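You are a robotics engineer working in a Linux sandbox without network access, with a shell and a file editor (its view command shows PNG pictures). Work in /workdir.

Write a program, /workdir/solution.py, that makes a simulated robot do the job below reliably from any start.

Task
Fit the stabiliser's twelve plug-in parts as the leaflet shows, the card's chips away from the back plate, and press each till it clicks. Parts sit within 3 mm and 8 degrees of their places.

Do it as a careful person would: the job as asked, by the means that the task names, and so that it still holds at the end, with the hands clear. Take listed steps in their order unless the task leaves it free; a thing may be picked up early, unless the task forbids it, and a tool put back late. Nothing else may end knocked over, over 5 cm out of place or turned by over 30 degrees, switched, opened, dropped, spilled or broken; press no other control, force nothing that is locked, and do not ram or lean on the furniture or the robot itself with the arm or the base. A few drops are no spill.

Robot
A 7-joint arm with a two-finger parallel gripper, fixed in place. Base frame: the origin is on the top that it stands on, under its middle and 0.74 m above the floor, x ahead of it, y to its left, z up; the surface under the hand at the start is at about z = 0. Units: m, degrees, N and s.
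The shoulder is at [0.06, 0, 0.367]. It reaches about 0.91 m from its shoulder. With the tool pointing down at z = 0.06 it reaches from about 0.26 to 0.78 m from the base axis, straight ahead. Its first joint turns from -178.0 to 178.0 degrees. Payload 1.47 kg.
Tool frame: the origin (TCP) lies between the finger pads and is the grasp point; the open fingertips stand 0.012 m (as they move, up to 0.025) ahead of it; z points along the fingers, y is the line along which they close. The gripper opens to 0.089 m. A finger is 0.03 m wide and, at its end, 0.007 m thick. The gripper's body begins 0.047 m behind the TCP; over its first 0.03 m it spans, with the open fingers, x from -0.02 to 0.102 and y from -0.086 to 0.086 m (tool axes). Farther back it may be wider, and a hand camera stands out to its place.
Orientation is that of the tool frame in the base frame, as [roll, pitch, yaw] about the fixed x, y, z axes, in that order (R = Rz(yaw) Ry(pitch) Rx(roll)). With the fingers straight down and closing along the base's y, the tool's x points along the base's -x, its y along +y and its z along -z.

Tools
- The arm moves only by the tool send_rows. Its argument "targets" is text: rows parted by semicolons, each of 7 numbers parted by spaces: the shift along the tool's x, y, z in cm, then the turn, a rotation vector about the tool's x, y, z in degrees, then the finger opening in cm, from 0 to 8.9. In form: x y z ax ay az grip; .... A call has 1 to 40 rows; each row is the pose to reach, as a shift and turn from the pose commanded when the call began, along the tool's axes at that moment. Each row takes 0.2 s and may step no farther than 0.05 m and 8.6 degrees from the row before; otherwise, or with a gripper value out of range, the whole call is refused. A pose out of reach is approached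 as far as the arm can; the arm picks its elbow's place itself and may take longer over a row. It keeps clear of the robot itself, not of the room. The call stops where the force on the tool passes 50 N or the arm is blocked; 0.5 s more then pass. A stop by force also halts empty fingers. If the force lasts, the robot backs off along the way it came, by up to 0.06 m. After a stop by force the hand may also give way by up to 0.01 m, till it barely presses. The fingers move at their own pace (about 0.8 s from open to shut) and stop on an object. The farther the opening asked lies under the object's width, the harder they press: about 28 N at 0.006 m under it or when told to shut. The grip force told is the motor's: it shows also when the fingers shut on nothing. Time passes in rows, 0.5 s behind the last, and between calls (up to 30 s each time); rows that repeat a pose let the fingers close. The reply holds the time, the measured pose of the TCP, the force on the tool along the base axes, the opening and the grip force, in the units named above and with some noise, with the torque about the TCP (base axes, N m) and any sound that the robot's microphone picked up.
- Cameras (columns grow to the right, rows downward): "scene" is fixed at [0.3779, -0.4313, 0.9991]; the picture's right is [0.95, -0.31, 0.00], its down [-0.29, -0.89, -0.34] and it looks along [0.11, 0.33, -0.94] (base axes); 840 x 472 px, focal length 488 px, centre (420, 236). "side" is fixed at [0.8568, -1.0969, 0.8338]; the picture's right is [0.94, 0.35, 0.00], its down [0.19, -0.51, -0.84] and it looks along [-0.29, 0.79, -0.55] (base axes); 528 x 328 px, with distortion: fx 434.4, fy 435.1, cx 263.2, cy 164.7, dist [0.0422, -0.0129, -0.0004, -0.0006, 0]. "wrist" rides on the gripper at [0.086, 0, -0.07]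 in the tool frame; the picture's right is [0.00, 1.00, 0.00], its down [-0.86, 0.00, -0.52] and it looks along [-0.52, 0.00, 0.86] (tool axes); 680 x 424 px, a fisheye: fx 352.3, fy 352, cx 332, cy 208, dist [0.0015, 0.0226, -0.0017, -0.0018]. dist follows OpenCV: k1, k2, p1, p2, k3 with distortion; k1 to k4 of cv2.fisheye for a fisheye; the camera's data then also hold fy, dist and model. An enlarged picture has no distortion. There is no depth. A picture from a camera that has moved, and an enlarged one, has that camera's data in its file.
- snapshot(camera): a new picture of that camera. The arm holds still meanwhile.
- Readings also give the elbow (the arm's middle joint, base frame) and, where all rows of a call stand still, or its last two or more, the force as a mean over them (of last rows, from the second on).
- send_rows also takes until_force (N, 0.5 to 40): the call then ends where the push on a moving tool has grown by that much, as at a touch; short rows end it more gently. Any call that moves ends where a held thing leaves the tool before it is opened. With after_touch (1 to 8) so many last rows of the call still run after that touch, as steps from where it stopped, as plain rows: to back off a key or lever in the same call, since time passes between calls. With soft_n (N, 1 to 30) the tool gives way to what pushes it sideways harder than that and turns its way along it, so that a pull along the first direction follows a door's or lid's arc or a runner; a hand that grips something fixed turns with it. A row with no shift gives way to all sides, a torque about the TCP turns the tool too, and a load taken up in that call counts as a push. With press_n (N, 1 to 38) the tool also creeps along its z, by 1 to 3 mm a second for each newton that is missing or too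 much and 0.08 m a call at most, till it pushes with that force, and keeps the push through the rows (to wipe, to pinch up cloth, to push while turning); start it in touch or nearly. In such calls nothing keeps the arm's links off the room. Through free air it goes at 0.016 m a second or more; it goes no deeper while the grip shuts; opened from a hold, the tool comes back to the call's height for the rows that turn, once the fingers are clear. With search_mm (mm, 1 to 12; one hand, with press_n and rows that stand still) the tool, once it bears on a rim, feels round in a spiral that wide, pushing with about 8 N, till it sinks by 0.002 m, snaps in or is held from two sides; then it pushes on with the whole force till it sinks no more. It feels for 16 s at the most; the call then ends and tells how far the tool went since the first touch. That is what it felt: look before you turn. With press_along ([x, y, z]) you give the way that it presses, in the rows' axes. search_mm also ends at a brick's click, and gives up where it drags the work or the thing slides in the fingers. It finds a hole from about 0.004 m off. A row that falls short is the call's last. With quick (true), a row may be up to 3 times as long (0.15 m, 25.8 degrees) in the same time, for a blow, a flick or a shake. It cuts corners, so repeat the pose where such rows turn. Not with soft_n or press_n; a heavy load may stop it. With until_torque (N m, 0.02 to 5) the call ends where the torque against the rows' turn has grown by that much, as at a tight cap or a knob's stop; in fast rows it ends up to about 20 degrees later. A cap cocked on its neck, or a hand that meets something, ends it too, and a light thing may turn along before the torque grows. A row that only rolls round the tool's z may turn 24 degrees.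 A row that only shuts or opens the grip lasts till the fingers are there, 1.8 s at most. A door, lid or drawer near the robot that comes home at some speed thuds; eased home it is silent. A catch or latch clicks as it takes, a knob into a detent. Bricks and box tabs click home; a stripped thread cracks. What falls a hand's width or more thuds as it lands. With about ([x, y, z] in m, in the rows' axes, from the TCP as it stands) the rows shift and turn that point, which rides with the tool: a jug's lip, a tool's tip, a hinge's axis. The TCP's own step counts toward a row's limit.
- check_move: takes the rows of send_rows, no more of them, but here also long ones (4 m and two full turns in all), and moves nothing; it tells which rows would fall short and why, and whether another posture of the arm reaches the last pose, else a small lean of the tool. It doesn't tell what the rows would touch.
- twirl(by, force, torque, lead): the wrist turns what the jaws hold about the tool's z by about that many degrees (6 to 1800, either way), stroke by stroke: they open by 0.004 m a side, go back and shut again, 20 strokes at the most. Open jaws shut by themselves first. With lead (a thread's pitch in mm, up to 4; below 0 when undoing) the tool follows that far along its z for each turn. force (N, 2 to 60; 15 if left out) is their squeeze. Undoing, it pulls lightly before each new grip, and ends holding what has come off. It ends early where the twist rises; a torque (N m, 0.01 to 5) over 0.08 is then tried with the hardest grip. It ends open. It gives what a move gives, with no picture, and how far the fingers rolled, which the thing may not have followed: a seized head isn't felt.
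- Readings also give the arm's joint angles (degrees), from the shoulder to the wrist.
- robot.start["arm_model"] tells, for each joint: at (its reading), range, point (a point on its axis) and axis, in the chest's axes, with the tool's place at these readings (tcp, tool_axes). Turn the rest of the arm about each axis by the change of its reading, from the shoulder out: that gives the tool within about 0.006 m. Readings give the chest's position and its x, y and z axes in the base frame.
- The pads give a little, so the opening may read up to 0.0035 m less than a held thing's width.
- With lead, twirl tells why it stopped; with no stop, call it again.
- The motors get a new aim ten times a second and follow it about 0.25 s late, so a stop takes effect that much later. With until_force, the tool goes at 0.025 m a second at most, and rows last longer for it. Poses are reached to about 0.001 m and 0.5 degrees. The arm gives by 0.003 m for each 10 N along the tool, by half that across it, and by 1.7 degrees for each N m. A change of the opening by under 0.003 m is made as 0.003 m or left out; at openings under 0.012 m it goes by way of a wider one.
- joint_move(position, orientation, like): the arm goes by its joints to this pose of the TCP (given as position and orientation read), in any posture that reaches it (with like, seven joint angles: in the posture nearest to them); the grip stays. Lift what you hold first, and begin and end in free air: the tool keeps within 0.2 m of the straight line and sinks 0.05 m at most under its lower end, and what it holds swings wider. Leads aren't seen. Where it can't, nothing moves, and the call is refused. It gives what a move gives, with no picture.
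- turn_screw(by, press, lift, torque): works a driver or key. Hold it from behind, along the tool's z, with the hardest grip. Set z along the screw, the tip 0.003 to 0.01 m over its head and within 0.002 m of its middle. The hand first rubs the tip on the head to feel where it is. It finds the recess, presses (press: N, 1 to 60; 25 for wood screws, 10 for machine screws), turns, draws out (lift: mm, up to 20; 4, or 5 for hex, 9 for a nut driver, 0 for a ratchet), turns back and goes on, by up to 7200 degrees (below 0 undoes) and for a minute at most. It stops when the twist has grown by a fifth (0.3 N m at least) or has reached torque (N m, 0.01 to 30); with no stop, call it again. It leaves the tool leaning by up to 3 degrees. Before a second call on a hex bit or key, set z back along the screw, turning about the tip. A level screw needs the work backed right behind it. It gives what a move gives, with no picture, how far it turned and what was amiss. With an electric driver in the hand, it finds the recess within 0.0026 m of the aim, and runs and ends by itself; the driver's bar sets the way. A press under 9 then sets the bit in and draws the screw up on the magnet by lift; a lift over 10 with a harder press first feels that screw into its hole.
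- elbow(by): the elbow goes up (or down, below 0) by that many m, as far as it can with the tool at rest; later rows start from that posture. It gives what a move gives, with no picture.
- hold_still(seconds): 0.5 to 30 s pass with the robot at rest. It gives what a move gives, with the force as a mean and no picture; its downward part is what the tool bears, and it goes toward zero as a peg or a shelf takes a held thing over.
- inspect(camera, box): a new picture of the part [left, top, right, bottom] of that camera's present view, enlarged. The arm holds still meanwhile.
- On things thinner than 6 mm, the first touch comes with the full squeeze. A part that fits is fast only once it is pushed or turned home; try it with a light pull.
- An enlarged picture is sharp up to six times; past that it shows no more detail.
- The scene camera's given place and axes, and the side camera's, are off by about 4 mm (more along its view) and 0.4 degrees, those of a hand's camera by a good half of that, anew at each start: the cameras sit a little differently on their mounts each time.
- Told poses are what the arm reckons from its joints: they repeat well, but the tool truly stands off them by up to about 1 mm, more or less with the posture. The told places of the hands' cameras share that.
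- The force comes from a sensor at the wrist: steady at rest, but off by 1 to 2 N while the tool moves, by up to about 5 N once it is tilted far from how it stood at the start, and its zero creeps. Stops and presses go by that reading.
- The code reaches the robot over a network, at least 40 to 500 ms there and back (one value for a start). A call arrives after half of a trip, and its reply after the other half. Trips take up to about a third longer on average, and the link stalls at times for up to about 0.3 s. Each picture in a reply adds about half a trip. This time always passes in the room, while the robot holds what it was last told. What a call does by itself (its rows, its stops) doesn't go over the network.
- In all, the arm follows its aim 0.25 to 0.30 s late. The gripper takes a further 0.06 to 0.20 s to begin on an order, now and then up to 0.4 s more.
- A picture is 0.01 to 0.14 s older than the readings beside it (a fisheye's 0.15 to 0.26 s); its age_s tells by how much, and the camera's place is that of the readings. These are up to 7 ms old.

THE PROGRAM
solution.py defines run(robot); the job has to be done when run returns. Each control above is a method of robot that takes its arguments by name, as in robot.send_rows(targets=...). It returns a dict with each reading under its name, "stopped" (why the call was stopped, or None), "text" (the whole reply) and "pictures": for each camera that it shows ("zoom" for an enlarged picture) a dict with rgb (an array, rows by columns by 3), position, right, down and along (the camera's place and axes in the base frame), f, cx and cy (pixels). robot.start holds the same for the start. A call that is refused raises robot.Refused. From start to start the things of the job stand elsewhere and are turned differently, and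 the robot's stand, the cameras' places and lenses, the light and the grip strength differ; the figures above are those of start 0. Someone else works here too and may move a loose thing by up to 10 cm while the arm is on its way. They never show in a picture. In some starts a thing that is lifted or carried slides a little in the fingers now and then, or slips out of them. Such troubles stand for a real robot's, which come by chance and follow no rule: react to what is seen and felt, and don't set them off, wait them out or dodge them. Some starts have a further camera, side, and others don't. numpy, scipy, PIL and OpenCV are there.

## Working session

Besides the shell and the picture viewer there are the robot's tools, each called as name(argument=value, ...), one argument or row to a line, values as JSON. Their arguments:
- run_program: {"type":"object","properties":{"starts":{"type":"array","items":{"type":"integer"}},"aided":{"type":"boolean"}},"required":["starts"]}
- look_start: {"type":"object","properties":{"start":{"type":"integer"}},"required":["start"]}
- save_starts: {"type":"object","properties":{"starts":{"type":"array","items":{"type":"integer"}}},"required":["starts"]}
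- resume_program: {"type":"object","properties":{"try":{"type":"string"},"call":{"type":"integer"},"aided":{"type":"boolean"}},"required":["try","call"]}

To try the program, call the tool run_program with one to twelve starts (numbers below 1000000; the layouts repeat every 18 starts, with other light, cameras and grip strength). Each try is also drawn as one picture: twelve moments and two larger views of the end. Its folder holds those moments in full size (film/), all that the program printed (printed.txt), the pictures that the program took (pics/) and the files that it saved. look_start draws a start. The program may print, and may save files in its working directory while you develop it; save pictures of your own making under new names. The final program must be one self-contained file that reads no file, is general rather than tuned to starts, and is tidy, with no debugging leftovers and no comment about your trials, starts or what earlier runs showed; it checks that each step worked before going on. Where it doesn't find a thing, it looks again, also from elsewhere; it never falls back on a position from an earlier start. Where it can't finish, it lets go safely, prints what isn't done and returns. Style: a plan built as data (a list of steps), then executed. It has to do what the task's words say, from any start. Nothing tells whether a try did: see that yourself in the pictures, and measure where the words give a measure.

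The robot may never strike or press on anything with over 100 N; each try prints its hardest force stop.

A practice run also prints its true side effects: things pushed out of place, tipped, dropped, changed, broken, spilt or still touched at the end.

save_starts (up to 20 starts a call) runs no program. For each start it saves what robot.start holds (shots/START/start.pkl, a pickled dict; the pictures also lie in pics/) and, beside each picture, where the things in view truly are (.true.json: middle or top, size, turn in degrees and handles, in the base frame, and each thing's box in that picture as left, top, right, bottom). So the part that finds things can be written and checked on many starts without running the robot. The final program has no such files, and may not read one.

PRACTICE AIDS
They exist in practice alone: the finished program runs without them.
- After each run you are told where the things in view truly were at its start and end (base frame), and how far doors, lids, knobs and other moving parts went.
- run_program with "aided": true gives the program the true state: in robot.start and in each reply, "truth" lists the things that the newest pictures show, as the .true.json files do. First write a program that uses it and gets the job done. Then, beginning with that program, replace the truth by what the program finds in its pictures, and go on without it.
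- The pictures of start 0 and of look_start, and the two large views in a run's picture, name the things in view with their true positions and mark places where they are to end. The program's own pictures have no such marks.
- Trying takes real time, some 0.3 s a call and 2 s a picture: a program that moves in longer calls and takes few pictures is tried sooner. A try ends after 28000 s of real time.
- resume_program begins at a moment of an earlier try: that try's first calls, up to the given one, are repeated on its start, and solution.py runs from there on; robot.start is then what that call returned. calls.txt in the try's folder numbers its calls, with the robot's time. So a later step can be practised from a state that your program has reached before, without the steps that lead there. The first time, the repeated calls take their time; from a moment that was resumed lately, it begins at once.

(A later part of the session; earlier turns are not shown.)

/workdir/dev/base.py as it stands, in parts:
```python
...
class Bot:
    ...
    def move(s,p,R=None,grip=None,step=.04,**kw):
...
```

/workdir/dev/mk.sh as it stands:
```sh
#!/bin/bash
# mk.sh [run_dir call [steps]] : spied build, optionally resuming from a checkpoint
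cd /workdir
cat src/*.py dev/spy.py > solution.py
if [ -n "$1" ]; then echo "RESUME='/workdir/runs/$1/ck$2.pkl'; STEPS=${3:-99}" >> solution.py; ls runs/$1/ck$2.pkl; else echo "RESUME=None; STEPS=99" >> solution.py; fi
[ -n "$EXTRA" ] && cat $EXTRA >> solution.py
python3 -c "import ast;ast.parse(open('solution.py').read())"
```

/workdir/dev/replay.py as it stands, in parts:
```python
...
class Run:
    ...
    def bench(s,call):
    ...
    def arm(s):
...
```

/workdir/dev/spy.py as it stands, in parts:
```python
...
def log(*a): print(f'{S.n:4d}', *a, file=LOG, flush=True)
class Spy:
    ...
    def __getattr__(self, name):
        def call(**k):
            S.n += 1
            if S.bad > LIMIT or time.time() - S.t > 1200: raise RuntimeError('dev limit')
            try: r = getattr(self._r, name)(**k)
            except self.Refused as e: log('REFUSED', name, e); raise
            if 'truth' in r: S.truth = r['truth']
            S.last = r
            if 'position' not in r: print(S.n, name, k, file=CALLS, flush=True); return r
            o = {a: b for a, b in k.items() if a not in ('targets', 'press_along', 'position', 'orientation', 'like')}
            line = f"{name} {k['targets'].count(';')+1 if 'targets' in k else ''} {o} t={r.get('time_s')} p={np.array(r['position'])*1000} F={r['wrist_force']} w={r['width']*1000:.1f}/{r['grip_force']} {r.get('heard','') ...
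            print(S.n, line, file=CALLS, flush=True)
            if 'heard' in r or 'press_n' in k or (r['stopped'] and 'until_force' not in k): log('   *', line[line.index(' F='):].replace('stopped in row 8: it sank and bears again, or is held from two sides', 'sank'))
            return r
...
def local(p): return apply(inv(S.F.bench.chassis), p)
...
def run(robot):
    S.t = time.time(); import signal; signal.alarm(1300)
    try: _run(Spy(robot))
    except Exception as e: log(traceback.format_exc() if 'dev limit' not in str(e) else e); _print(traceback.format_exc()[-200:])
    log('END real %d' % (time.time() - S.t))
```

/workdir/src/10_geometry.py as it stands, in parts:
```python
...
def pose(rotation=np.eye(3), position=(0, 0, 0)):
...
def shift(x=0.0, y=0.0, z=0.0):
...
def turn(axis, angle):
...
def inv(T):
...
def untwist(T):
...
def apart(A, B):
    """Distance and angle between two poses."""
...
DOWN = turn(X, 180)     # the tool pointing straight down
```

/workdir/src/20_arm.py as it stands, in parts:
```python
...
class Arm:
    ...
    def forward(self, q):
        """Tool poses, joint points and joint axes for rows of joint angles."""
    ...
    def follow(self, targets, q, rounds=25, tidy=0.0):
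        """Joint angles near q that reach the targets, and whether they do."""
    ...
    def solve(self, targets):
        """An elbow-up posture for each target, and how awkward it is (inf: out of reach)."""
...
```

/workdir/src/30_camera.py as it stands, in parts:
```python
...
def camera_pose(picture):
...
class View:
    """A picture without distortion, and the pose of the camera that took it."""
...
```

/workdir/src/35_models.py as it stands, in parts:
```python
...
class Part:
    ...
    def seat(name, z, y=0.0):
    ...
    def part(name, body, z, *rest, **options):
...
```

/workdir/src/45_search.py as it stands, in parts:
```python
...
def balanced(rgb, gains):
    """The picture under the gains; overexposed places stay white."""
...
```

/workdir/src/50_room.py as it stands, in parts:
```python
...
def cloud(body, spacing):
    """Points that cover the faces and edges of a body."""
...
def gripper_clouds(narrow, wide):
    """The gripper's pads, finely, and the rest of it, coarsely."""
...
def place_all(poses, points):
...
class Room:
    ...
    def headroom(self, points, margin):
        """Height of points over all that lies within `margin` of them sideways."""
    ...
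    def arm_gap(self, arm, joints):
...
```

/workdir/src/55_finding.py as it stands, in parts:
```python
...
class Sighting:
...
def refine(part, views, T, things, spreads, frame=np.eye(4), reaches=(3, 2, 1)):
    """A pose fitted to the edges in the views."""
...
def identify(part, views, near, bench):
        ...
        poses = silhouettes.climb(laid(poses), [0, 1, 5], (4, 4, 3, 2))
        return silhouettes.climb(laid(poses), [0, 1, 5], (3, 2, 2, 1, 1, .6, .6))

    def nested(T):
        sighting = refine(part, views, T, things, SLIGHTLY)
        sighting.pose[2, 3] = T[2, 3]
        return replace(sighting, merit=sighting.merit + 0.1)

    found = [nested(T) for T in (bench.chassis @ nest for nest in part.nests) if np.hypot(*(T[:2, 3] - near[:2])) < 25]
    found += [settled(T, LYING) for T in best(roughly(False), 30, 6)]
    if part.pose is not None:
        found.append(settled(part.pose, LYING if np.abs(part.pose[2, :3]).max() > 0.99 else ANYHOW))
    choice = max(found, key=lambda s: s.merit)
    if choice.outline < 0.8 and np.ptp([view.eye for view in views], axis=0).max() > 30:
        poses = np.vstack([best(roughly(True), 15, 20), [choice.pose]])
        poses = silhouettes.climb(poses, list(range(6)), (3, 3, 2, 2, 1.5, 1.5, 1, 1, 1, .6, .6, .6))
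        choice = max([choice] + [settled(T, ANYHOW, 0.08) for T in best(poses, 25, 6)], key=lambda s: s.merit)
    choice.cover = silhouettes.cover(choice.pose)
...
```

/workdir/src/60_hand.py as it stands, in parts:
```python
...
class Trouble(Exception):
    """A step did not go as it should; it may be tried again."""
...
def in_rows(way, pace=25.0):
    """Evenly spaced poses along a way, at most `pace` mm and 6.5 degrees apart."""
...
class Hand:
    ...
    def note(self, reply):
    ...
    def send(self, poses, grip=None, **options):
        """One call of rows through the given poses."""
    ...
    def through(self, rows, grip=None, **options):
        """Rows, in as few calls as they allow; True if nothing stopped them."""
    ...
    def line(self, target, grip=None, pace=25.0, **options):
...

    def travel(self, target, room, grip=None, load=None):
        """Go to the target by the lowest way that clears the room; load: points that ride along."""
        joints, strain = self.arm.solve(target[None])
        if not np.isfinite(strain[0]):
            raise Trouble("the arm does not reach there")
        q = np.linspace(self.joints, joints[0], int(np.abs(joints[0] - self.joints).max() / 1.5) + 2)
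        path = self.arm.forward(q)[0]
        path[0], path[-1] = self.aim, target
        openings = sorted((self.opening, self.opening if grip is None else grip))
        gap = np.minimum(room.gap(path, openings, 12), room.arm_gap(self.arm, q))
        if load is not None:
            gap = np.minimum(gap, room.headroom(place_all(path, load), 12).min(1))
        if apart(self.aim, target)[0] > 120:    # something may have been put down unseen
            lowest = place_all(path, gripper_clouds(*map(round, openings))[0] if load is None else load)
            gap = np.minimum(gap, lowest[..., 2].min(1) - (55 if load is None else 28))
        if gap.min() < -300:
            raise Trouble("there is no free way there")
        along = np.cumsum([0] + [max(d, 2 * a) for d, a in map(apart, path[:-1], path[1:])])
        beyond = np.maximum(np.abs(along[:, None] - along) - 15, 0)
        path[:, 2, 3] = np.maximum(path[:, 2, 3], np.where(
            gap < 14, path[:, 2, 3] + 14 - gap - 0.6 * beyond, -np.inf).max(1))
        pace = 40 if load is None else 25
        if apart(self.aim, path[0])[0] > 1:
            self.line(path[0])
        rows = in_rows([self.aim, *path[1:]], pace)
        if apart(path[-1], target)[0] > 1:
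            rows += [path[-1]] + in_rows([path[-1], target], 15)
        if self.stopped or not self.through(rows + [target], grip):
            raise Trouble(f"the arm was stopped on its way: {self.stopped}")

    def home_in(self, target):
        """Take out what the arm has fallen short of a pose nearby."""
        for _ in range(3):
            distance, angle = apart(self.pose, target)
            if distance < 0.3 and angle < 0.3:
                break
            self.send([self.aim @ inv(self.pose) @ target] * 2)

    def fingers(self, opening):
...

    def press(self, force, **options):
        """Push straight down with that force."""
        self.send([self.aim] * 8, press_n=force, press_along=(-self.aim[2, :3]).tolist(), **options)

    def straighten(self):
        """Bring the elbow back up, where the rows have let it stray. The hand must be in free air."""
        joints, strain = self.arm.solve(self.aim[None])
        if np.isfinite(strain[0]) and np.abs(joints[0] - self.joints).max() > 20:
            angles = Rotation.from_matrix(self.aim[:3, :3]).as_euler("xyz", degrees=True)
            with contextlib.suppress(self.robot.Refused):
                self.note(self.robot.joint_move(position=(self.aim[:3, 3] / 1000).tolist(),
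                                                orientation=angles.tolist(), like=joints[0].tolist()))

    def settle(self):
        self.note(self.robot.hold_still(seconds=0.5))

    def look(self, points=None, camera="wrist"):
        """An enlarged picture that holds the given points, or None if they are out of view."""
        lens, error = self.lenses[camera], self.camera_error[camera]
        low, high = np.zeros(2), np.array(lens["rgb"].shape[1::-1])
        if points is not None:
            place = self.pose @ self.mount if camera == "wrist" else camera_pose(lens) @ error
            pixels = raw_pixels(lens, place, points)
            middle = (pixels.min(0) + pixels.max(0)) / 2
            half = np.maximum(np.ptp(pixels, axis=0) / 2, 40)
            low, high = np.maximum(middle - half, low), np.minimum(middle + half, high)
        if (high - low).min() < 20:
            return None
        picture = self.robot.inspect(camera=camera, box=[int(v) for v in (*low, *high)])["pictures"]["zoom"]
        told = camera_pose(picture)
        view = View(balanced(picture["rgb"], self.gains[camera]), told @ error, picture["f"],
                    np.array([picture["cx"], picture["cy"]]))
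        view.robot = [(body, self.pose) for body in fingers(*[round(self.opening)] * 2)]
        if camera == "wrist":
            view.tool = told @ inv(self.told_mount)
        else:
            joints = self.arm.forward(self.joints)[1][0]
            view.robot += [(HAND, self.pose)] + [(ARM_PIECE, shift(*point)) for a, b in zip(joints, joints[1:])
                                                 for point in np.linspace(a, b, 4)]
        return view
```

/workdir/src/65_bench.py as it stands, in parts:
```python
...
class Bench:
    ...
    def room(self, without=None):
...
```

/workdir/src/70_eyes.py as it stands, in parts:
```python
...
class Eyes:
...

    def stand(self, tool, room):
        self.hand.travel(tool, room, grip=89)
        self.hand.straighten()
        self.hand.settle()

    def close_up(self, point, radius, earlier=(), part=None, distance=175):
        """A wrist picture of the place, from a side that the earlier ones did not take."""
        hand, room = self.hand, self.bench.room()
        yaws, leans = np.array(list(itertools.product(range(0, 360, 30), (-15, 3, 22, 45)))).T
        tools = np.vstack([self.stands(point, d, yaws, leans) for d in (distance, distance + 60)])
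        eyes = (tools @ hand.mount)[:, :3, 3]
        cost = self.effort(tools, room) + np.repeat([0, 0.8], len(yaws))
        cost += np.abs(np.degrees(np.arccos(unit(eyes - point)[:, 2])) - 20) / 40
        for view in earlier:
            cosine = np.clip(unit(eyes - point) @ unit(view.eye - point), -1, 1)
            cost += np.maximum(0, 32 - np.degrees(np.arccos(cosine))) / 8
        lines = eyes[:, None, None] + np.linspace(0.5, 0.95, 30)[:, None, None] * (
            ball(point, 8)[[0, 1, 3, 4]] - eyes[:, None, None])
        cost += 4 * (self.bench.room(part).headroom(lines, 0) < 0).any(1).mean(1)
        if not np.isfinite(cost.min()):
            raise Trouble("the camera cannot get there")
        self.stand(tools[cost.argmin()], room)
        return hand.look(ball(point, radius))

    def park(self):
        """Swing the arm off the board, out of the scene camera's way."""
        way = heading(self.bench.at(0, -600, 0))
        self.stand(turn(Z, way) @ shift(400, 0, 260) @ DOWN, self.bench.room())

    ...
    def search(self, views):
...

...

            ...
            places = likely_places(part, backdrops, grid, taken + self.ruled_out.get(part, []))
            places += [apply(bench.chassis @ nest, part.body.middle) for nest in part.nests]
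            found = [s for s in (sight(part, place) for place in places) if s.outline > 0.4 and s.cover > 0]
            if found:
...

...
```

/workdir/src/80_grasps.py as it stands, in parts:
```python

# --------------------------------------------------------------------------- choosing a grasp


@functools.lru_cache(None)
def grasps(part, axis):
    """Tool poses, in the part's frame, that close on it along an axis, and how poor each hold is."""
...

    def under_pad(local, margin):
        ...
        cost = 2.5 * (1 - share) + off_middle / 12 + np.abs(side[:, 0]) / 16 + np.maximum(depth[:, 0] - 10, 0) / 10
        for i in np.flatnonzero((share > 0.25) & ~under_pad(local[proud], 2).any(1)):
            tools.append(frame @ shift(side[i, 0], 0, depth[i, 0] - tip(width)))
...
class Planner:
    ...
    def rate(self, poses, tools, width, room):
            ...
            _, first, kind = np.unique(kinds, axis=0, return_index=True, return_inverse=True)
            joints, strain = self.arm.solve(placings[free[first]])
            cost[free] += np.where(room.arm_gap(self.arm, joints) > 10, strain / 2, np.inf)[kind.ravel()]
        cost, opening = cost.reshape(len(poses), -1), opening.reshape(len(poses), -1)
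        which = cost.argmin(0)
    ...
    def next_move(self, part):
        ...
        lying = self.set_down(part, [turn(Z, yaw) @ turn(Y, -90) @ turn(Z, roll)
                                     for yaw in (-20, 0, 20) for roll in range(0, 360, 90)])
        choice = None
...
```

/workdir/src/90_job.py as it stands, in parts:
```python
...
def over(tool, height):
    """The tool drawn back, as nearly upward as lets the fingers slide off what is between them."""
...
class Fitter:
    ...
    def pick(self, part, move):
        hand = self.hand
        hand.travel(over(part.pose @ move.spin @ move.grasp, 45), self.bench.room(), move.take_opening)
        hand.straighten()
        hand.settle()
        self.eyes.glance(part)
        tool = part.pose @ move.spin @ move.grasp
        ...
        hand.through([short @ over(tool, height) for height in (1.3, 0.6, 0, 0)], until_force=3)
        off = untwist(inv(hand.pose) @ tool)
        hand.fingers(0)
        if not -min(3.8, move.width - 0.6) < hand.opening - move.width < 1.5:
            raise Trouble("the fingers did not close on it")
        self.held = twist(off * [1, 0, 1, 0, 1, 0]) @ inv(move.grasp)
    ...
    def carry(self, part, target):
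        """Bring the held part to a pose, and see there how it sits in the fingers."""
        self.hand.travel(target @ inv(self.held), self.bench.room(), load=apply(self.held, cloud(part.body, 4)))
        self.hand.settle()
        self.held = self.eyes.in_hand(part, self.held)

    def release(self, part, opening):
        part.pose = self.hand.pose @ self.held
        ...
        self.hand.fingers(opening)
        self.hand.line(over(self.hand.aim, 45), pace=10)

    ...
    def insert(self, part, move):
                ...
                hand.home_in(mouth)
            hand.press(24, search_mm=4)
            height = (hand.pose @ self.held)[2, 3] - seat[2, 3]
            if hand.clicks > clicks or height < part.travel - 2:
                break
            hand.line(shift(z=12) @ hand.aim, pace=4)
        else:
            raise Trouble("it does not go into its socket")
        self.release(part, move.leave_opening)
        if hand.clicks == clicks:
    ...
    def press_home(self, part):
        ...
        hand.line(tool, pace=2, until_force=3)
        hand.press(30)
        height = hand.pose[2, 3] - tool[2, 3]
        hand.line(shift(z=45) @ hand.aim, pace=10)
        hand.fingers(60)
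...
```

```bash
cd /workdir; python3 - <<'E'
def sub(f,a,b,n=1):
    s=open(f).read();assert s.count(a)>=1,(f,a);open(f,'w').write(s.replace(a,b) if n==0 else s.replace(a,b,n))
H='src/60_hand.py'
sub(H,'''        told = camera_pose(picture)
        view = View(balanced(picture["rgb"], self.gains[camera]), told @ error, picture["f"],
                    np.array([picture["cx"], picture["cy"]]))
        view.robot = [(body, self.pose) for body in fingers(*[round(self.opening)] * 2)]
        if camera == "wrist":
            view.tool = told @ inv(self.told_mount)
        else:
''','''        view = View(balanced(picture["rgb"], self.gains[camera]), camera_pose(picture) @ error, picture["f"],
                    np.array([picture["cx"], picture["cy"]]))
        view.robot = [(body, self.pose) for body in fingers(*[round(self.opening)] * 2)]
        if camera == "wrist":
            view.tool = pose((view.pose @ inv(self.mount))[:3, :3], self.pose[:3, 3])
            view.pose = view.tool @ self.mount
        else:
''')
sub(H,'''        for _ in range(3):
            distance, angle = apart(self.pose, target)
            if distance < 0.3 and angle < 0.3:''','''        for _ in range(2):
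            distance, angle = apart(self.pose, target)
            if distance < 0.5 and angle < 0.4:''')
s=open(H).read()
a=s.index('    def press(self');b=s.index('    def settle(')
s=s[:a]+'''    def press(self, force, **options):
        """Push straight down with that force, then ease off."""
        down = (-self.aim[2, :3]).tolist()
        self.send([self.aim] * 8, press_n=force, press_along=down, **options)
        if self.force[2] > 4:
            self.send([self.aim] * 5, press_n=1, press_along=down)

    def straighten(self, clearance):
        """Bring the arm back into its plain posture, where the rows have let it stray."""
        here = self.aim
        for rise in (0, 60, 140):
            place = shift(z=rise) @ here
            joints, strain = self.arm.solve(place[None])
            strayed = self.arm.follow(place[None], self.joints)[0]
            if not np.isfinite(strain[0]) or np.abs(joints - strayed).max() < 20:
                return
            if clearance(np.linspace(strayed[0], joints[0], 20)).min() > 8:
                angles = Rotation.from_matrix(place[:3, :3]).as_euler("xyz", degrees=True)
                if rise:
                    self.line(place)
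                with contextlib.suppress(self.robot.Refused):
                    self.note(self.robot.joint_move(position=(place[:3, 3] / 1000).tolist(),
                                                    orientation=angles.tolist(), like=joints[0].tolist()))
                    self.aim = place
                if rise:
                    self.line(here, pace=15)
                return

'''+s[b:]
a=s.index('    def travel(self');b=s.index('    def home_in(')
s=s[:a]+'''    def travel(self, target, room, grip=None, load=None):
        """Go to the target by the lowest way that clears the room; load: points that ride along."""
        openings = sorted((self.opening, self.opening if grip is None else grip))

        def clearance(q):
            tools = self.arm.forward(q)[0]
            gap = np.minimum(room.gap(tools, openings, 12), room.arm_gap(self.arm, q))
            return gap if load is None else np.minimum(gap, room.headroom(place_all(tools, load), 12).min(1))

        joints, strain = self.arm.solve(target[None])
        if not np.isfinite(strain[0]):
            raise Trouble("the arm does not reach there")
        q = np.linspace(self.joints, joints[0], int(np.abs(joints[0] - self.joints).max() / 1.5) + 2)
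        path, gap = self.arm.forward(q)[0], clearance(q)
        gap[0] += self.aim[2, 3] - path[0, 2, 3]
        path[0], path[-1] = self.aim, target
        if apart(self.aim, target)[0] > 120:    # something may have been put down unseen
            lowest = place_all(path, gripper_clouds(*map(round, openings))[0] if load is None else load)
            gap = np.minimum(gap, lowest[..., 2].min(1) - (55 if load is None else 28))
        if gap.min() < -300:
            raise Trouble("there is no free way there")
        along = np.cumsum([0] + [max(d, 2 * a) for d, a in map(apart, path[:-1], path[1:])])
        beyond = np.maximum(np.abs(along[:, None] - along) - 15, 0)
        path[:, 2, 3] = np.maximum(path[:, 2, 3], np.where(
            gap < 14, path[:, 2, 3] + 14 - gap - 0.6 * beyond, -np.inf).max(1))
        pace = 40 if load is None else 25
        if apart(self.aim, path[0])[0] > 1:
            self.line(path[0])
        rows = in_rows([self.aim, *path[1:]], pace)
        if apart(path[-1], target)[0] > 1:
            rows += [path[-1]] + in_rows([path[-1], target], 15)
        if self.stopped or not self.through(rows + [target], grip):
            raise Trouble(f"the arm was stopped on its way: {self.stopped}")
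        self.straighten(clearance)
        self.settle()

'''+s[b:]
open(H,'w').write(s)
E_='src/70_eyes.py'
sub(E_,'''    def stand(self, tool, room):
        self.hand.travel(tool, room, grip=89)
        self.hand.straighten()
        self.hand.settle()

''','')
sub(E_,'self.stand(tools[cost.argmin()], room)','hand.travel(tools[cost.argmin()], room, grip=89)',0)
sub(E_,'self.stand(turn(Z, way) @ shift(400, 0, 260) @ DOWN, self.bench.room())','self.hand.travel(turn(Z, way) @ shift(400, 0, 260) @ DOWN, self.bench.room(), grip=89)')
G='src/80_grasps.py'
sub(G,'under_pad(local[proud], 2)','under_pad(local[proud], 5)')
sub(G,'''            joints, strain = self.arm.solve(placings[free[first]])
            cost[free] += np.where(room.arm_gap(self.arm, joints) > 10, strain / 2, np.inf)[kind.ravel()]
''','''            joints, strain = self.arm.solve(shift(z=HOVER) @ placings[free[first]])
            joints, reached = self.arm.follow(placings[free[first]], joints, rounds=6)
            possible = reached & (room.arm_gap(self.arm, joints) > 10)
            cost[free] += np.where(possible, strain / 2, np.inf)[kind.ravel()]
''')
sub(G,'for yaw in (-20, 0, 20) for roll','for yaw in (-45, -32, 32, 45) for roll')
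sub(G,'''# --------------------------------------------------------------------------- choosing a grasp

''','''# --------------------------------------------------------------------------- choosing a grasp

HOVER = 45      # how far over a grasp the tool comes and goes

''')
J='src/90_job.py'
sub(J,'''move.grasp, 45), self.bench.room(), move.take_opening)
        hand.straighten()
        hand.settle()
''','''move.grasp, HOVER), self.bench.room(), move.take_opening)
''')
sub(J,'''        off = untwist(inv(hand.pose) @ tool)
        hand.fingers(0)
''','''        hand.fingers(0)
        off = untwist(inv(hand.pose) @ tool)
''')
sub(J,'''cloud(part.body, 4)))
        self.hand.settle()
''','''cloud(part.body, 4)))
''')
sub(J,'over(self.hand.aim, 45), pace=10','over(self.hand.aim, HOVER), pace=10')
sub(J,'''            hand.press(24, search_mm=4)
            height = (hand.pose @ self.held)[2, 3] - seat[2, 3]
            if hand.clicks > clicks or height < part.travel - 2:
                break
            hand.line(shift(z=12) @ hand.aim, pace=4)
        else:
            raise Trouble("it does not go into its socket")
''','''            hand.line(shift(z=-part.travel - 4) @ hand.aim, pace=1.5, until_force=4)
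            if hand.clicks == clicks and self.height(seat) > min(part.travel - 3, 4):
                hand.press(24, search_mm=4)
            if hand.clicks > clicks or self.height(seat) < part.travel - 2:
                break
            hand.line(shift(z=12) @ hand.aim, pace=4)
        else:
            raise Trouble("it does not go into its socket")
        if hand.clicks == clicks:
            hand.press(24, soft_n=3)
''')
sub(J,'''    def release(self''','''    def height(self, seat):
        """How far the held part stands over a pose."""
        return (self.hand.pose @ self.held)[2, 3] - seat[2, 3]

    def release(self''')
sub(J,'hand.press(30)','hand.press(32, soft_n=3)')
sub(J,'hand.line(shift(z=45) @ hand.aim, pace=10)','hand.line(shift(z=HOVER) @ hand.aim, pace=10)')
F='src/55_finding.py'
sub(F,'''    found = [nested(T) for T in (bench.chassis @ nest for nest in part.nests) if np.hypot(*(T[:2, 3] - near[:2])) < 25]
''','''    def plugged(T):
        sighting = refine(part, views, T, things, (1, 1, 2, 3, 3, 2))
        return replace(sighting, merit=sighting.merit + 0.1 * (part.angle(T, sighting.pose) < 4))

    def nearby(poses):
        return [T for T in (bench.chassis @ T for T in poses) if np.hypot(*(T[:2, 3] - near[:2])) < 25]

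    found = [nested(T) for T in nearby(part.nests)]
    found += [plugged(T) for T in nearby(shift(z=z) @ part.seat for z in np.arange(0, part.travel + 1, 3.5))]
''')
sub(E_,'for nest in part.nests]','for nest in (*part.nests, part.seat)]')
E
sed -i 's/v.tool=told@inv(c\[.told.\]);/v.tool=told@inv(c["told"]);k2=call\n            while " p=[" not in s.lines[k2]: k2-=1\n            v.tool[:3,3]=[float(x) for x in re.findall(r" p=\\[([^\\]]*)\\]",s.lines[k2])[0].split()];v.pose=v.tool@c["told"]@c["err"]["wrist"];/' dev/replay.py; sed -n 18,30p dev/replay.py
grep -n '\*' runs/015_start2/log.txt runs/016_start2/log.txt runs/020_start2/log.txt runs/022_start2/log.txt | cut -c1-170
```

```text
        c=s.ck(call);f=s.M[call];j=json.load(open(f[:-3]+'json'));cam='wrist' if 'wrist' in s.lines[call] else 'scene'
        told=camera_pose(j);v=View(balanced(cv2.imread(f)[...,::-1],c['gains'][cam]),told@c['err'][cam],j['f'],np.array([j['cx'],j['cy']]))
        if cam=='wrist':
            k=call
            while ' w=' not in s.lines.get(k,' w=89/'): k-=1
            w=round(float(re.findall(r' w=([-\d.]+)/',s.lines.get(k,' w=89/'))[0]))
            v.tool=told@inv(c["told"]);k2=call
            while " p=[" not in s.lines[k2]: k2-=1
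            v.tool[:3,3]=[float(x) for x in re.findall(r" p=\[([^\]]*)\]",s.lines[k2])[0].split()];v.pose=v.tool@c["told"]@c["err"]["wrist"];v.robot=[(b,v.tool) for b in fingers(w,w)]
        return v
def overlay(v,body,T,things=()):
    im=np.clip(v.rgb,0,255).astype('u1').copy();e=visible_edges(v,body,T,things,.5)
    for p,k in zip(e.pixels,e.kinds): cv2.circle(im,tuple(map(int,p)),1,((255,0,255),(0,255,255),(255,255,0))[k],-1)
runs/015_start2/log.txt:16:  94    * {'press_n': 24, 'search_mm': 4} t=155.9 p=[305.2 325.6  63.1] F=[-0.9, 0.0, 0.4] w=20.7/27.0 snap stopped in row 8: it sank and bears
runs/015_start2/log.txt:33: 158    * {'press_n': 24, 'search_mm': 4} t=266.6 p=[352.  326.8  62.3] F=[-0.3, -0.3, 1.0] w=20.7/27.2 snap stopped in row 8: it sank and bear
runs/016_start2/log.txt:8: 249    * {'press_n': 24, 'search_mm': 4} t=433.6 p=[399.4 327.6  62.6] F=[-0.3, -0.2, 0.2] w=20.7/26.9 snap stopped in row 8: it sank and bears
runs/016_start2/log.txt:22: 288    * {'press_n': 24, 'search_mm': 4} t=489.9 p=[318.  274.2  60.5] F=[-0.2, 0.6, 0.8] w=38.1/26.7 snap stopped in row 8: it sank and bears
runs/020_start2/log.txt:8: 320    *  F=[0.3, 0.0, 0.5] w=38.1/26.7 snap sank [0.0008, -0.0001, -0.0035]
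runs/020_start2/log.txt:12: 325    *  F=[0.4, 0.8, 0.0] w=88.7/0.1  stopped in row 10: the arm was blocked (arm near the robot's body) 
runs/022_start2/log.txt:9:  69    *  F=[-0.2, 0.6, 0.6] w=54.1/26.5 snap sank [-0.0005, 0.0004, -0.0016]
runs/022_start2/log.txt:19: 104    *  F=[-0.7, -0.5, 1.3] w=2.0/23.0 snap sank [-0.0012, 0.0013, -0.0075]
runs/022_start2/log.txt:50: 214    *  F=[-0.4, -0.8, 12.5] w=12.9/27.0   [0.0001, -0.0001, -0.0001]
runs/022_start2/log.txt:53: 219    *  F=[-6.4, -6.6, 30.6] w=0.0/20.8 snap  
runs/022_start2/log.txt:58: 236    *  F=[-7.9, -6.4, 29.6] w=0.0/20.8   
runs/022_start2/log.txt:63: 252    *  F=[-7.7, -6.2, 29.3] w=0.0/20.9   
runs/022_start2/log.txt:91: 349    *  F=[0.0, 0.6, 0.6] w=12.9/27.4 snap sank [-0.0008, 0.0009, -0.006]
runs/022_start2/log.txt:101: 380    *  F=[0.0, 1.2, 1.1] w=19.0/27.3 snap sank [-0.0001, -0.0001, -0.0035]
runs/022_start2/log.txt:118: 438    *  F=[1.9, 2.0, -0.1] w=27.9/26.9 snap sank [-0.0003, 0.0002, -0.016]
runs/022_start2/log.txt:135: 494    *  F=[0.4, 1.0, 0.5] w=15.6/27.1 snap sank [-0.0007, -0.0001, -0.0067]
```

```bash
cd /workdir; sed -i 's/S.t > 1200/S.t > 2000/g; s/alarm(1300)/alarm(2100)/' dev/spy.py; cat > dev/show.sh <<'E'
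#!/bin/bash
# show.sh RUN : the log's essentials
grep -E "SAID|END|\*|[A-Z]{4} real|move|False|missing \['|Error|REFUSED|press home|limit" /workdir/runs/$1/log.txt | cut -c1-${2:-120}
E
chmod +x dev/show.sh; dev/mk.sh
```

```text
(no output)
```

run_program(
  starts=[18,19],
  aided=true,
)

```text
start 18: the program ran to its end; ended at 1274 s after 667 calls; force stops 0; side effects: none; picture: runs/023_start18/film.png
truly, at the start (base frame, m): blue relay middle [0.442, 0.187, 0.022], turned 33.0 degrees; orange relay middle [0.343, -0.02, 0.022], turned 61.0 degrees; black relay middle [0.486, 0.152, 0.022], turned 28.0 degrees; cartridge fuse middle [0.385, 0.025, 0.023], turned -45.0 degrees; cartridge fuse middle [0.336, 0.074, 0.023], turned -45.0 degrees; fuse cover middle [0.318, -0.09, 0.023], turned 93.0 degrees; control card middle [0.712, -0.179, 0.034], turned -45.0 degrees; green link block middle [0.645, -0.004, 0.018], turned -33.0 degrees; grey link block middle [0.683, -0.289, 0.018], turned -125.0 degrees; pilot lamp middle [0.565, -0.273, 0.019], turned -105.0 degrees; heat sink middle [0.511, -0.232, 0.016], turned 57.0 degrees; trimmer cap middle [0.771, -0.23, 0.019], turned 14.0 degrees; stabiliser chassis middle [0.539, -0.083, 0.036], turned -45.0 degrees; stabiliser job board middle [0.53, -0.092, 0.011], turned -45.0 degrees
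truly, at the end (base frame, m): blue relay middle [0.482, -0.021, 0.045], turned 135.0 degrees; orange relay middle [0.515, -0.054, 0.045], turned 135.0 degrees; black relay middle [0.549, -0.086, 0.046], turned 134.0 degrees; cartridge fuse middle [0.455, -0.066, 0.036], turned -45.0 degrees; cartridge fuse middle [0.436, -0.084, 0.036], turned -45.0 degrees; fuse cover middle [0.446, -0.075, 0.035], turned 135.0 degrees; control card middle [0.595, -0.129, 0.046], turned -45.0 degrees; green link block middle [0.485, -0.131, 0.035], turned 135.0 degrees; grey link block middle [0.518, -0.164, 0.035], turned 135.0 degrees; pilot lamp middle [0.507, -0.104, 0.036], turned -156.0 degrees; heat sink middle [0.546, -0.136, 0.036], turned 135.0 degrees; trimmer cap middle [0.559, -0.191, 0.041], turned 151.0 degrees
All twelve parts are fitted.

start 19: the program ran to its end; ended at 1363 s after 831 calls; force stops 0; side effects: none; picture: runs/023_start19/film.png
truly, at the start (base frame, m): blue relay middle [0.424, 0.12, 0.022], turned 22.0 degrees; orange relay middle [0.425, 0.046, 0.022], turned 20.0 degrees; black relay middle [0.65, -0.081, 0.022], turned 21.0 degrees; cartridge fuse middle [0.385, -0.046, 0.023], turned -45.0 degrees; cartridge fuse middle [0.336, 0.004, 0.023], turned -45.0 degrees; fuse cover middle [0.32, -0.066, 0.023], turned 33.0 degrees; control card middle [0.712, -0.25, 0.034], turned -45.0 degrees; green link block middle [0.75, -0.237, 0.018], turned -166.0 degrees; grey link block middle [0.488, -0.316, 0.018], turned -64.0 degrees; pilot lamp middle [0.675, -0.371, 0.019], turned -144.0 degrees; heat sink middle [0.778, -0.302, 0.016], turned -173.0 degrees; trimmer cap middle [0.725, -0.31, 0.019], turned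 69.0 degrees; stabiliser leaflet middle [0.721, 0.028, 0.133], turned -45.0 degrees
truly, at the end (base frame, m): blue relay middle [0.482, -0.091, 0.045], turned -45.0 degrees; orange relay middle [0.515, -0.125, 0.045], turned 135.0 degrees; black relay middle [0.549, -0.157, 0.045], turned 135.0 degrees; cartridge fuse middle [0.455, -0.136, 0.036], turned -45.0 degrees; cartridge fuse middle [0.437, -0.155, 0.037], turned -45.0 degrees; fuse cover middle [0.446, -0.146, 0.035], turned 45.0 degrees; control card middle [0.595, -0.2, 0.046], turned -45.0 degrees; green link block middle [0.485, -0.202, 0.035], turned -45.0 degrees; grey link block middle [0.518, -0.235, 0.035], turned -45.0 degrees; pilot lamp middle [0.672, -0.373, 0.019], turned -156.0 degrees; heat sink middle [0.25, -0.309, 0.013], turned -122.0 degrees; trimmer cap middle [0.559, -0.262, 0.041], turned -134.0 degrees; stabiliser chassis middle [0.539, -0.154, 0.036], turned -45.0 degrees; stabiliser leaflet middle [0.721, 0.028, 0.133], turned -45.0 degrees; stabiliser job board middle [0.531, -0.163, 0.011], turned -45.0 degrees
black relay: it does not click home
green link block: it slipped out of the fingers
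green link block: the arm fell short of its aim
green link block: it is not seen in its place
heat sink: it slipped out of the fingers
85, in call
    if S.bad > LIMIT or time.time() - S.t > 2000: raise RuntimeError('dev limit')
                                                  ^^^^^^^^^^^^^^^^^^^^^^^^^^^^^^^
RuntimeError: dev limit
```

```bash
cd /workdir; dev/show.sh 023_start18 110
```

```text
  43 BLUE RELAY real 41
  51  move upright cost 6.5 w 28 16 16 lean -25 65 tip [ 0.9 -0.  22.1]
  69 BLUE RELAY real 58
  76  move seat cost 0.2 w 21 16 16 lean -1 0 tip [-0.   0.  12.5]
  97    *  F=[-0.4, -0.9, 8.5] w=20.9/27.6   [-0.0007, -0.0003, -0.0021]
  98    *  F=[1.8, -1.2, 3.3] w=20.9/28.0   
  99    *  F=[-1.6, -1.1, 21.8] w=20.9/27.8 snap  
 100    *  F=[6.3, -0.1, 1.8] w=20.9/27.7   
 104 ORANGE RELAY real 88
 110  move upright cost 6.9 w 28 16 16 lean -25 65 tip [ 0.9 -0.  22.1]
 129 ORANGE RELAY real 103
 137  move seat cost 0.2 w 21 16 16 lean -1 0 tip [-0.   0.  12.5]
 157    *  F=[4.2, 5.9, 6.7] w=20.9/27.7   [-0.0008, -0.0004, -0.002]
 158    *  F=[6.6, 5.9, 1.5] w=20.9/28.1   
 159    *  F=[-2.0, 1.8, 24.0] w=20.9/28.3 snap  
 160    *  F=[6.8, 0.9, 4.3] w=20.9/27.7   
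 164 BLACK RELAY real 133
 171  move upright cost 8.4 w 28 16 16 lean 50 -40 tip [10.5  0.  16.3]
 195 BLACK RELAY real 152
 205  move seat cost 0.2 w 21 16 16 lean 1 0 tip [-0.   0.  12.5]
 227    *  F=[0.4, 0.3, 0.6] w=20.9/27.6 snap sank [0.0006, 0.0001, -0.0046]
 231 REAR FUSE real 186
 237  move seat cost 4.2 w 37.8 16 16 lean 0 0 tip [ 0.  0. -1.]
 255    *  F=[-2.7, 1.1, 24.2] w=37.9/28.2   
 256    *  F=[5.0, -0.3, 3.8] w=37.9/27.8   
 258  press home
 262    *  F=[-0.7, -0.4, 26.3] w=0.0/21.4 snap  
 263    *  F=[0.7, 0.0, 2.4] w=0.0/22.1   
 267 FRONT FUSE real 213
 273  move seat cost 5.0 w 37.8 16 16 lean 0 0 tip [-0. -4.  1.]
 293    *  F=[0.0, 0.3, 1.0] w=37.9/27.6 snap sank [-0.0012, 0.0009, -0.0042]
 297 FUSE COVER real 235
 303  move seat cost 1.4 w 54 16 16 lean -5 -5 tip [ 0.  -0.3  8.5]
 323    *  F=[-3.4, -0.7, 23.0] w=54.5/28.0 snap  
 324    *  F=[4.1, -1.7, 3.5] w=54.5/28.2   
 331 CONTROL CARD real 257
 337  move seat cost 1.2 w 1.8 16 16 lean 2 0 tip [ 0.   0.  29.5]
 355    *  F=[-0.8, 0.4, 0.9] w=1.9/24.1 snap sank [-0.0004, 0.0014, -0.005]
 359 GREEN LINK BLOCK real 277
 365  move lying cost 14.2 w 22 10 16 lean 1 0 tip [ 0.  3. 11.]
 383 GREEN LINK BLOCK real 293
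 390  move upright cost 11.5 w 22 6 16 lean -24 65 tip [-0.  -0.9 15.4]
 406 GREEN LINK BLOCK real 308
 412  move seat cost 0.2 w 13 16 16 lean -1 0 tip [ 0. -0. 11.]
 430    *  F=[1.0, -0.9, 0.5] w=12.7/27.8 snap sank [-0.0007, -0.0001, -0.0056]
 440 GREY LINK BLOCK real 331
 446  move upright cost 10.4 w 17 10 16 lean -24 65 tip [-0.  -0.9 15.4]
 464 GREY LINK BLOCK real 347
 470  move seat cost 0.1 w 13 16 16 lean -1 0 tip [ 0.  0. 10.]
 486    *  F=[-3.1, 2.0, 23.5] w=12.7/27.8 snap  
 487    *  F=[6.3, -1.4, 2.6] w=12.7/27.8   
 499  move seat cost 2.5 w 19.4 16 16 lean 10 10 tip [0.  0.  5.6]
 524    *  F=[-1.9, 0.1, 19.7] w=18.7/27.9 snap  
 525    *  F=[7.9, -3.4, -0.4] w=18.7/28.3   
 529 HEAT SINK real 395
 536  move lying cost 13.8 w 26 10 16 lean -1 0 tip [-4. -2. 13.]
 554 HEAT SINK real 417
 560  move upright cost 9.2 w 27.8 16 16 lean 59 -30 tip [-0.  -9.4 13.3]
 581 HEAT SINK real 435
 587  move seat cost 0.4 w 27.8 16 16 lean 0 0 tip [-0.  0.  9.]
 604    *  F=[-3.1, 1.6, 23.5] w=28.1/27.6 snap  
 605    *  F=[7.8, -2.1, 0.5] w=28.1/28.2   
 609 PILOT LAMP real 462
 616  move upright cost 9.3 w 16 16 16 lean -25 65 tip [ 0.   0.  15.3]
 635 PILOT LAMP real 478
 642  move seat cost 1.0 w 16 16 16 lean 0 0 tip [ 0.  -0.  10.3]
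 660    *  F=[1.0, 0.2, 0.5] w=16.1/28.0 snap sank [-0.0004, 0.0002, -0.0064]
 667 SAID All twelve parts are fitted.
 667 END real 501
```

```bash
cd /workdir; dev/show.sh 023_start19 140
```

```text
  45 BLUE RELAY real 42
  53  move upright cost 6.8 w 28 16 16 lean -30 60 tip [ 0.   0.  22.5]
  71 BLUE RELAY real 59
  78  move seat cost 0.2 w 21 16 16 lean 0 0 tip [-0.   0.  12.5]
 101    *  F=[-0.3, 0.3, 1.2] w=20.7/23.7 snap sank [-0.0004, -0.0005, -0.0064]
 105 ORANGE RELAY real 80
 111  move upright cost 7.0 w 28 16 16 lean -35 55 tip [-0.8  0.  23.1]
 134 ORANGE RELAY real 97
 141  move seat cost 0.2 w 21 16 16 lean 0 0 tip [-0.   0.  12.5]
 162    *  F=[3.4, 3.0, 5.7] w=20.7/23.9   [-0.0004, -0.0002, -0.0021]
 163    *  F=[4.6, 1.7, 1.5] w=20.7/23.8   
 164    *  F=[-2.0, 1.6, 21.9] w=20.7/23.7 snap  
 165    *  F=[6.7, -0.6, 3.1] w=20.7/23.9   
 169 BLACK RELAY real 125
 175  move lying cost 14.2 w 28 10 16 lean 0 0 tip [-3.   0.  22.5]
 197 BLACK RELAY real 143
 204  move upright cost 6.4 w 28 16 16 lean 61 -30 tip [ 6.4 -0.  17.6]
 223 BLACK RELAY real 157
 229  move seat cost 0.2 w 21 16 16 lean -1 0 tip [-0.   0.  12.5]
 253    *  F=[-3.2, 0.4, 23.8] w=20.7/23.6   
 254    *  F=[1.4, -0.7, 2.9] w=20.7/24.6   
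 256  press home
 260    *  F=[4.3, -6.7, 28.9] w=0.0/19.2   
 261    *  F=[0.5, 0.2, 0.8] w=0.0/19.3   
 263 SAID black relay: it does not click home
 265 BLACK RELAY real 183
 272  move seat cost 0.5 w 28 16 16 lean -1 0 tip [ 0.  -0.  17.5]
 290    *  F=[-0.4, 0.7, 1.2] w=27.9/23.9 snap sank [0.0002, 0.0, -0.0059]
 294 REAR FUSE real 207
 300  move seat cost 4.1 w 37.8 16 16 lean 0 0 tip [-0. -0. -1.]
 317    *  F=[-3.3, 2.0, 25.1] w=38.0/24.3   
 318    *  F=[3.6, -0.8, 2.6] w=38.0/23.5   
 320  press home
 324    *  F=[-3.5, 2.4, 31.4] w=0.0/18.2 snap  
 325    *  F=[1.2, -1.0, 2.7] w=0.0/18.0   
 329 FRONT FUSE real 230
 336  move seat cost 6.0 w 37.8 16 16 lean -5 -5 tip [0. 0. 0.]
 353    *  F=[-2.7, 1.9, 24.3] w=38.0/24.2 snap  
 354    *  F=[2.6, -1.0, 2.7] w=38.0/23.5   
 358 FUSE COVER real 251
 366  move seat cost 1.5 w 54 16 16 lean -5 -5 tip [0.3 0.  8.5]
 385    *  F=[-2.8, 0.2, 23.0] w=54.3/24.0 snap  
 386    *  F=[5.3, -2.5, 2.4] w=54.3/24.0   
 393 CONTROL CARD real 272
 399  move seat cost 1.2 w 1.8 16 16 lean -3 0 tip [ 0.   0.  29.5]
 417    *  F=[-0.9, 0.2, 1.0] w=2.1/20.7 snap sank [0.0001, 0.0003, -0.0052]
 421 GREEN LINK BLOCK real 291
 428  move lying cost 13.9 w 23 16 16 lean -7 -5 tip [-4.2 -2.6 11.5]
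 441    *  F=[0.1, -0.3, -0.1] w=0.0/19.5  stopped in row 18: the held thing left the tool 
 441 SAID green link block: it slipped out of the fingers
 443 GREEN LINK BLOCK real 303
 457  move lying cost 19.5 w 23 16 16 lean -4 0 tip [ 0.   3.  11.5]
 472 GREEN LINK BLOCK real 325
 478  move upright cost 9.2 w 22 16 16 lean 59 -30 tip [ -0.  -10.4   9. ]
 488 SAID green link block: the arm fell short of its aim
 499 GREEN LINK BLOCK real 341
 505  move lying cost 19.7 w 23 16 16 lean 2 5 tip [ 0.2 -2.  11.5]
 522 GREEN LINK BLOCK real 357
 529  move lying cost 19.3 w 23 16 16 lean -1 0 tip [ 0.  -3.  11.5]
 545 GREEN LINK BLOCK real 370
 552  move upright cost 9.0 w 22 16 16 lean 60 -30 tip [-0.  -7.4 11.9]
 572 GREEN LINK BLOCK real 386
 578  move seat cost 0.2 w 13 16 16 lean 1 0 tip [ 0.  0. 11.]
 595    *  F=[-4.9, 1.5, 25.3] w=13.1/24.0 snap  
 596    *  F=[3.7, -2.7, 4.0] w=13.1/24.0   
 608  seated False 0.00 [ 0.2  0.   0.1 -0.  -0.3 -0.3] truth-est [0.8 0.7 0.3]
 608 SAID green link block: it is not seen in its place
 610 GREEN LINK BLOCK real 410
 620  press home
 624    *  F=[-3.9, 0.2, 31.4] w=0.0/17.9   
 625    *  F=[1.5, -0.4, 2.1] w=0.0/16.6   
 629 GREY LINK BLOCK real 427
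 635  move upright cost 8.7 w 17 16 16 lean 65 -25 tip [ 0.  10.9  9.9]
 652 GREY LINK BLOCK real 441
 658  move seat cost 0.1 w 13 16 16 lean 0 0 tip [ 0. -0. 10.]
 677    *  F=[-3.0, 1.8, 23.7] w=13.1/23.8 snap  
 678    *  F=[6.4, -3.0, 3.6] w=13.1/23.7   
 690  move seat cost 2.7 w 19.4 16 16 lean -10 -10 tip [-4.1 -0.   5.3]
 709    *  F=[-6.0, 2.1, 23.4] w=19.2/23.8 snap  
 710    *  F=[5.0, -3.2, 2.3] w=19.2/23.9   
 714 HEAT SINK real 488
 722  move lying cost 15.4 w 26 16 16 lean -21 -20 tip [ 3.1 -3.2 13. ]
 738 HEAT SINK real 506
 744  move upright cost 9.4 w 27.8 16 16 lean 55 -35 tip [ 0.   8.8 11.7]
 753    *  F=[-0.4, 0.4, 0.6] w=0.0/19.5  stopped in row 18: the held thing left the tool 
 753 SAID heat sink: it slipped out of the fingers
 755 HEAT SINK real 518
 777  study False ['0.27/0.71/-0.20', '0.23/0.61/-0.23', '0.38/0.60/-0.20', '0.20/0.61/-0.31'] at [ -92.7 -311.4   23.5] up [ 0  0 10] truth
 795  study False ['0.28/0.71/-0.20', '0.20/0.59/-0.23', '0.20/0.68/-0.30'] at [ -92.7 -311.4   23.5] up [ 0  0 10] truth-est [ -2.5  -0.1 -
 831  study False ['0.42/0.75/0.18', '0.65/0.57/0.40', '0.38/0.31/0.40', '0.75/0.91/0.25', '0.46/0.34/0.40', '0.28/0.52/-0.90', '0.45/0.53/0
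 832 dev limit
 832 END real 592
```

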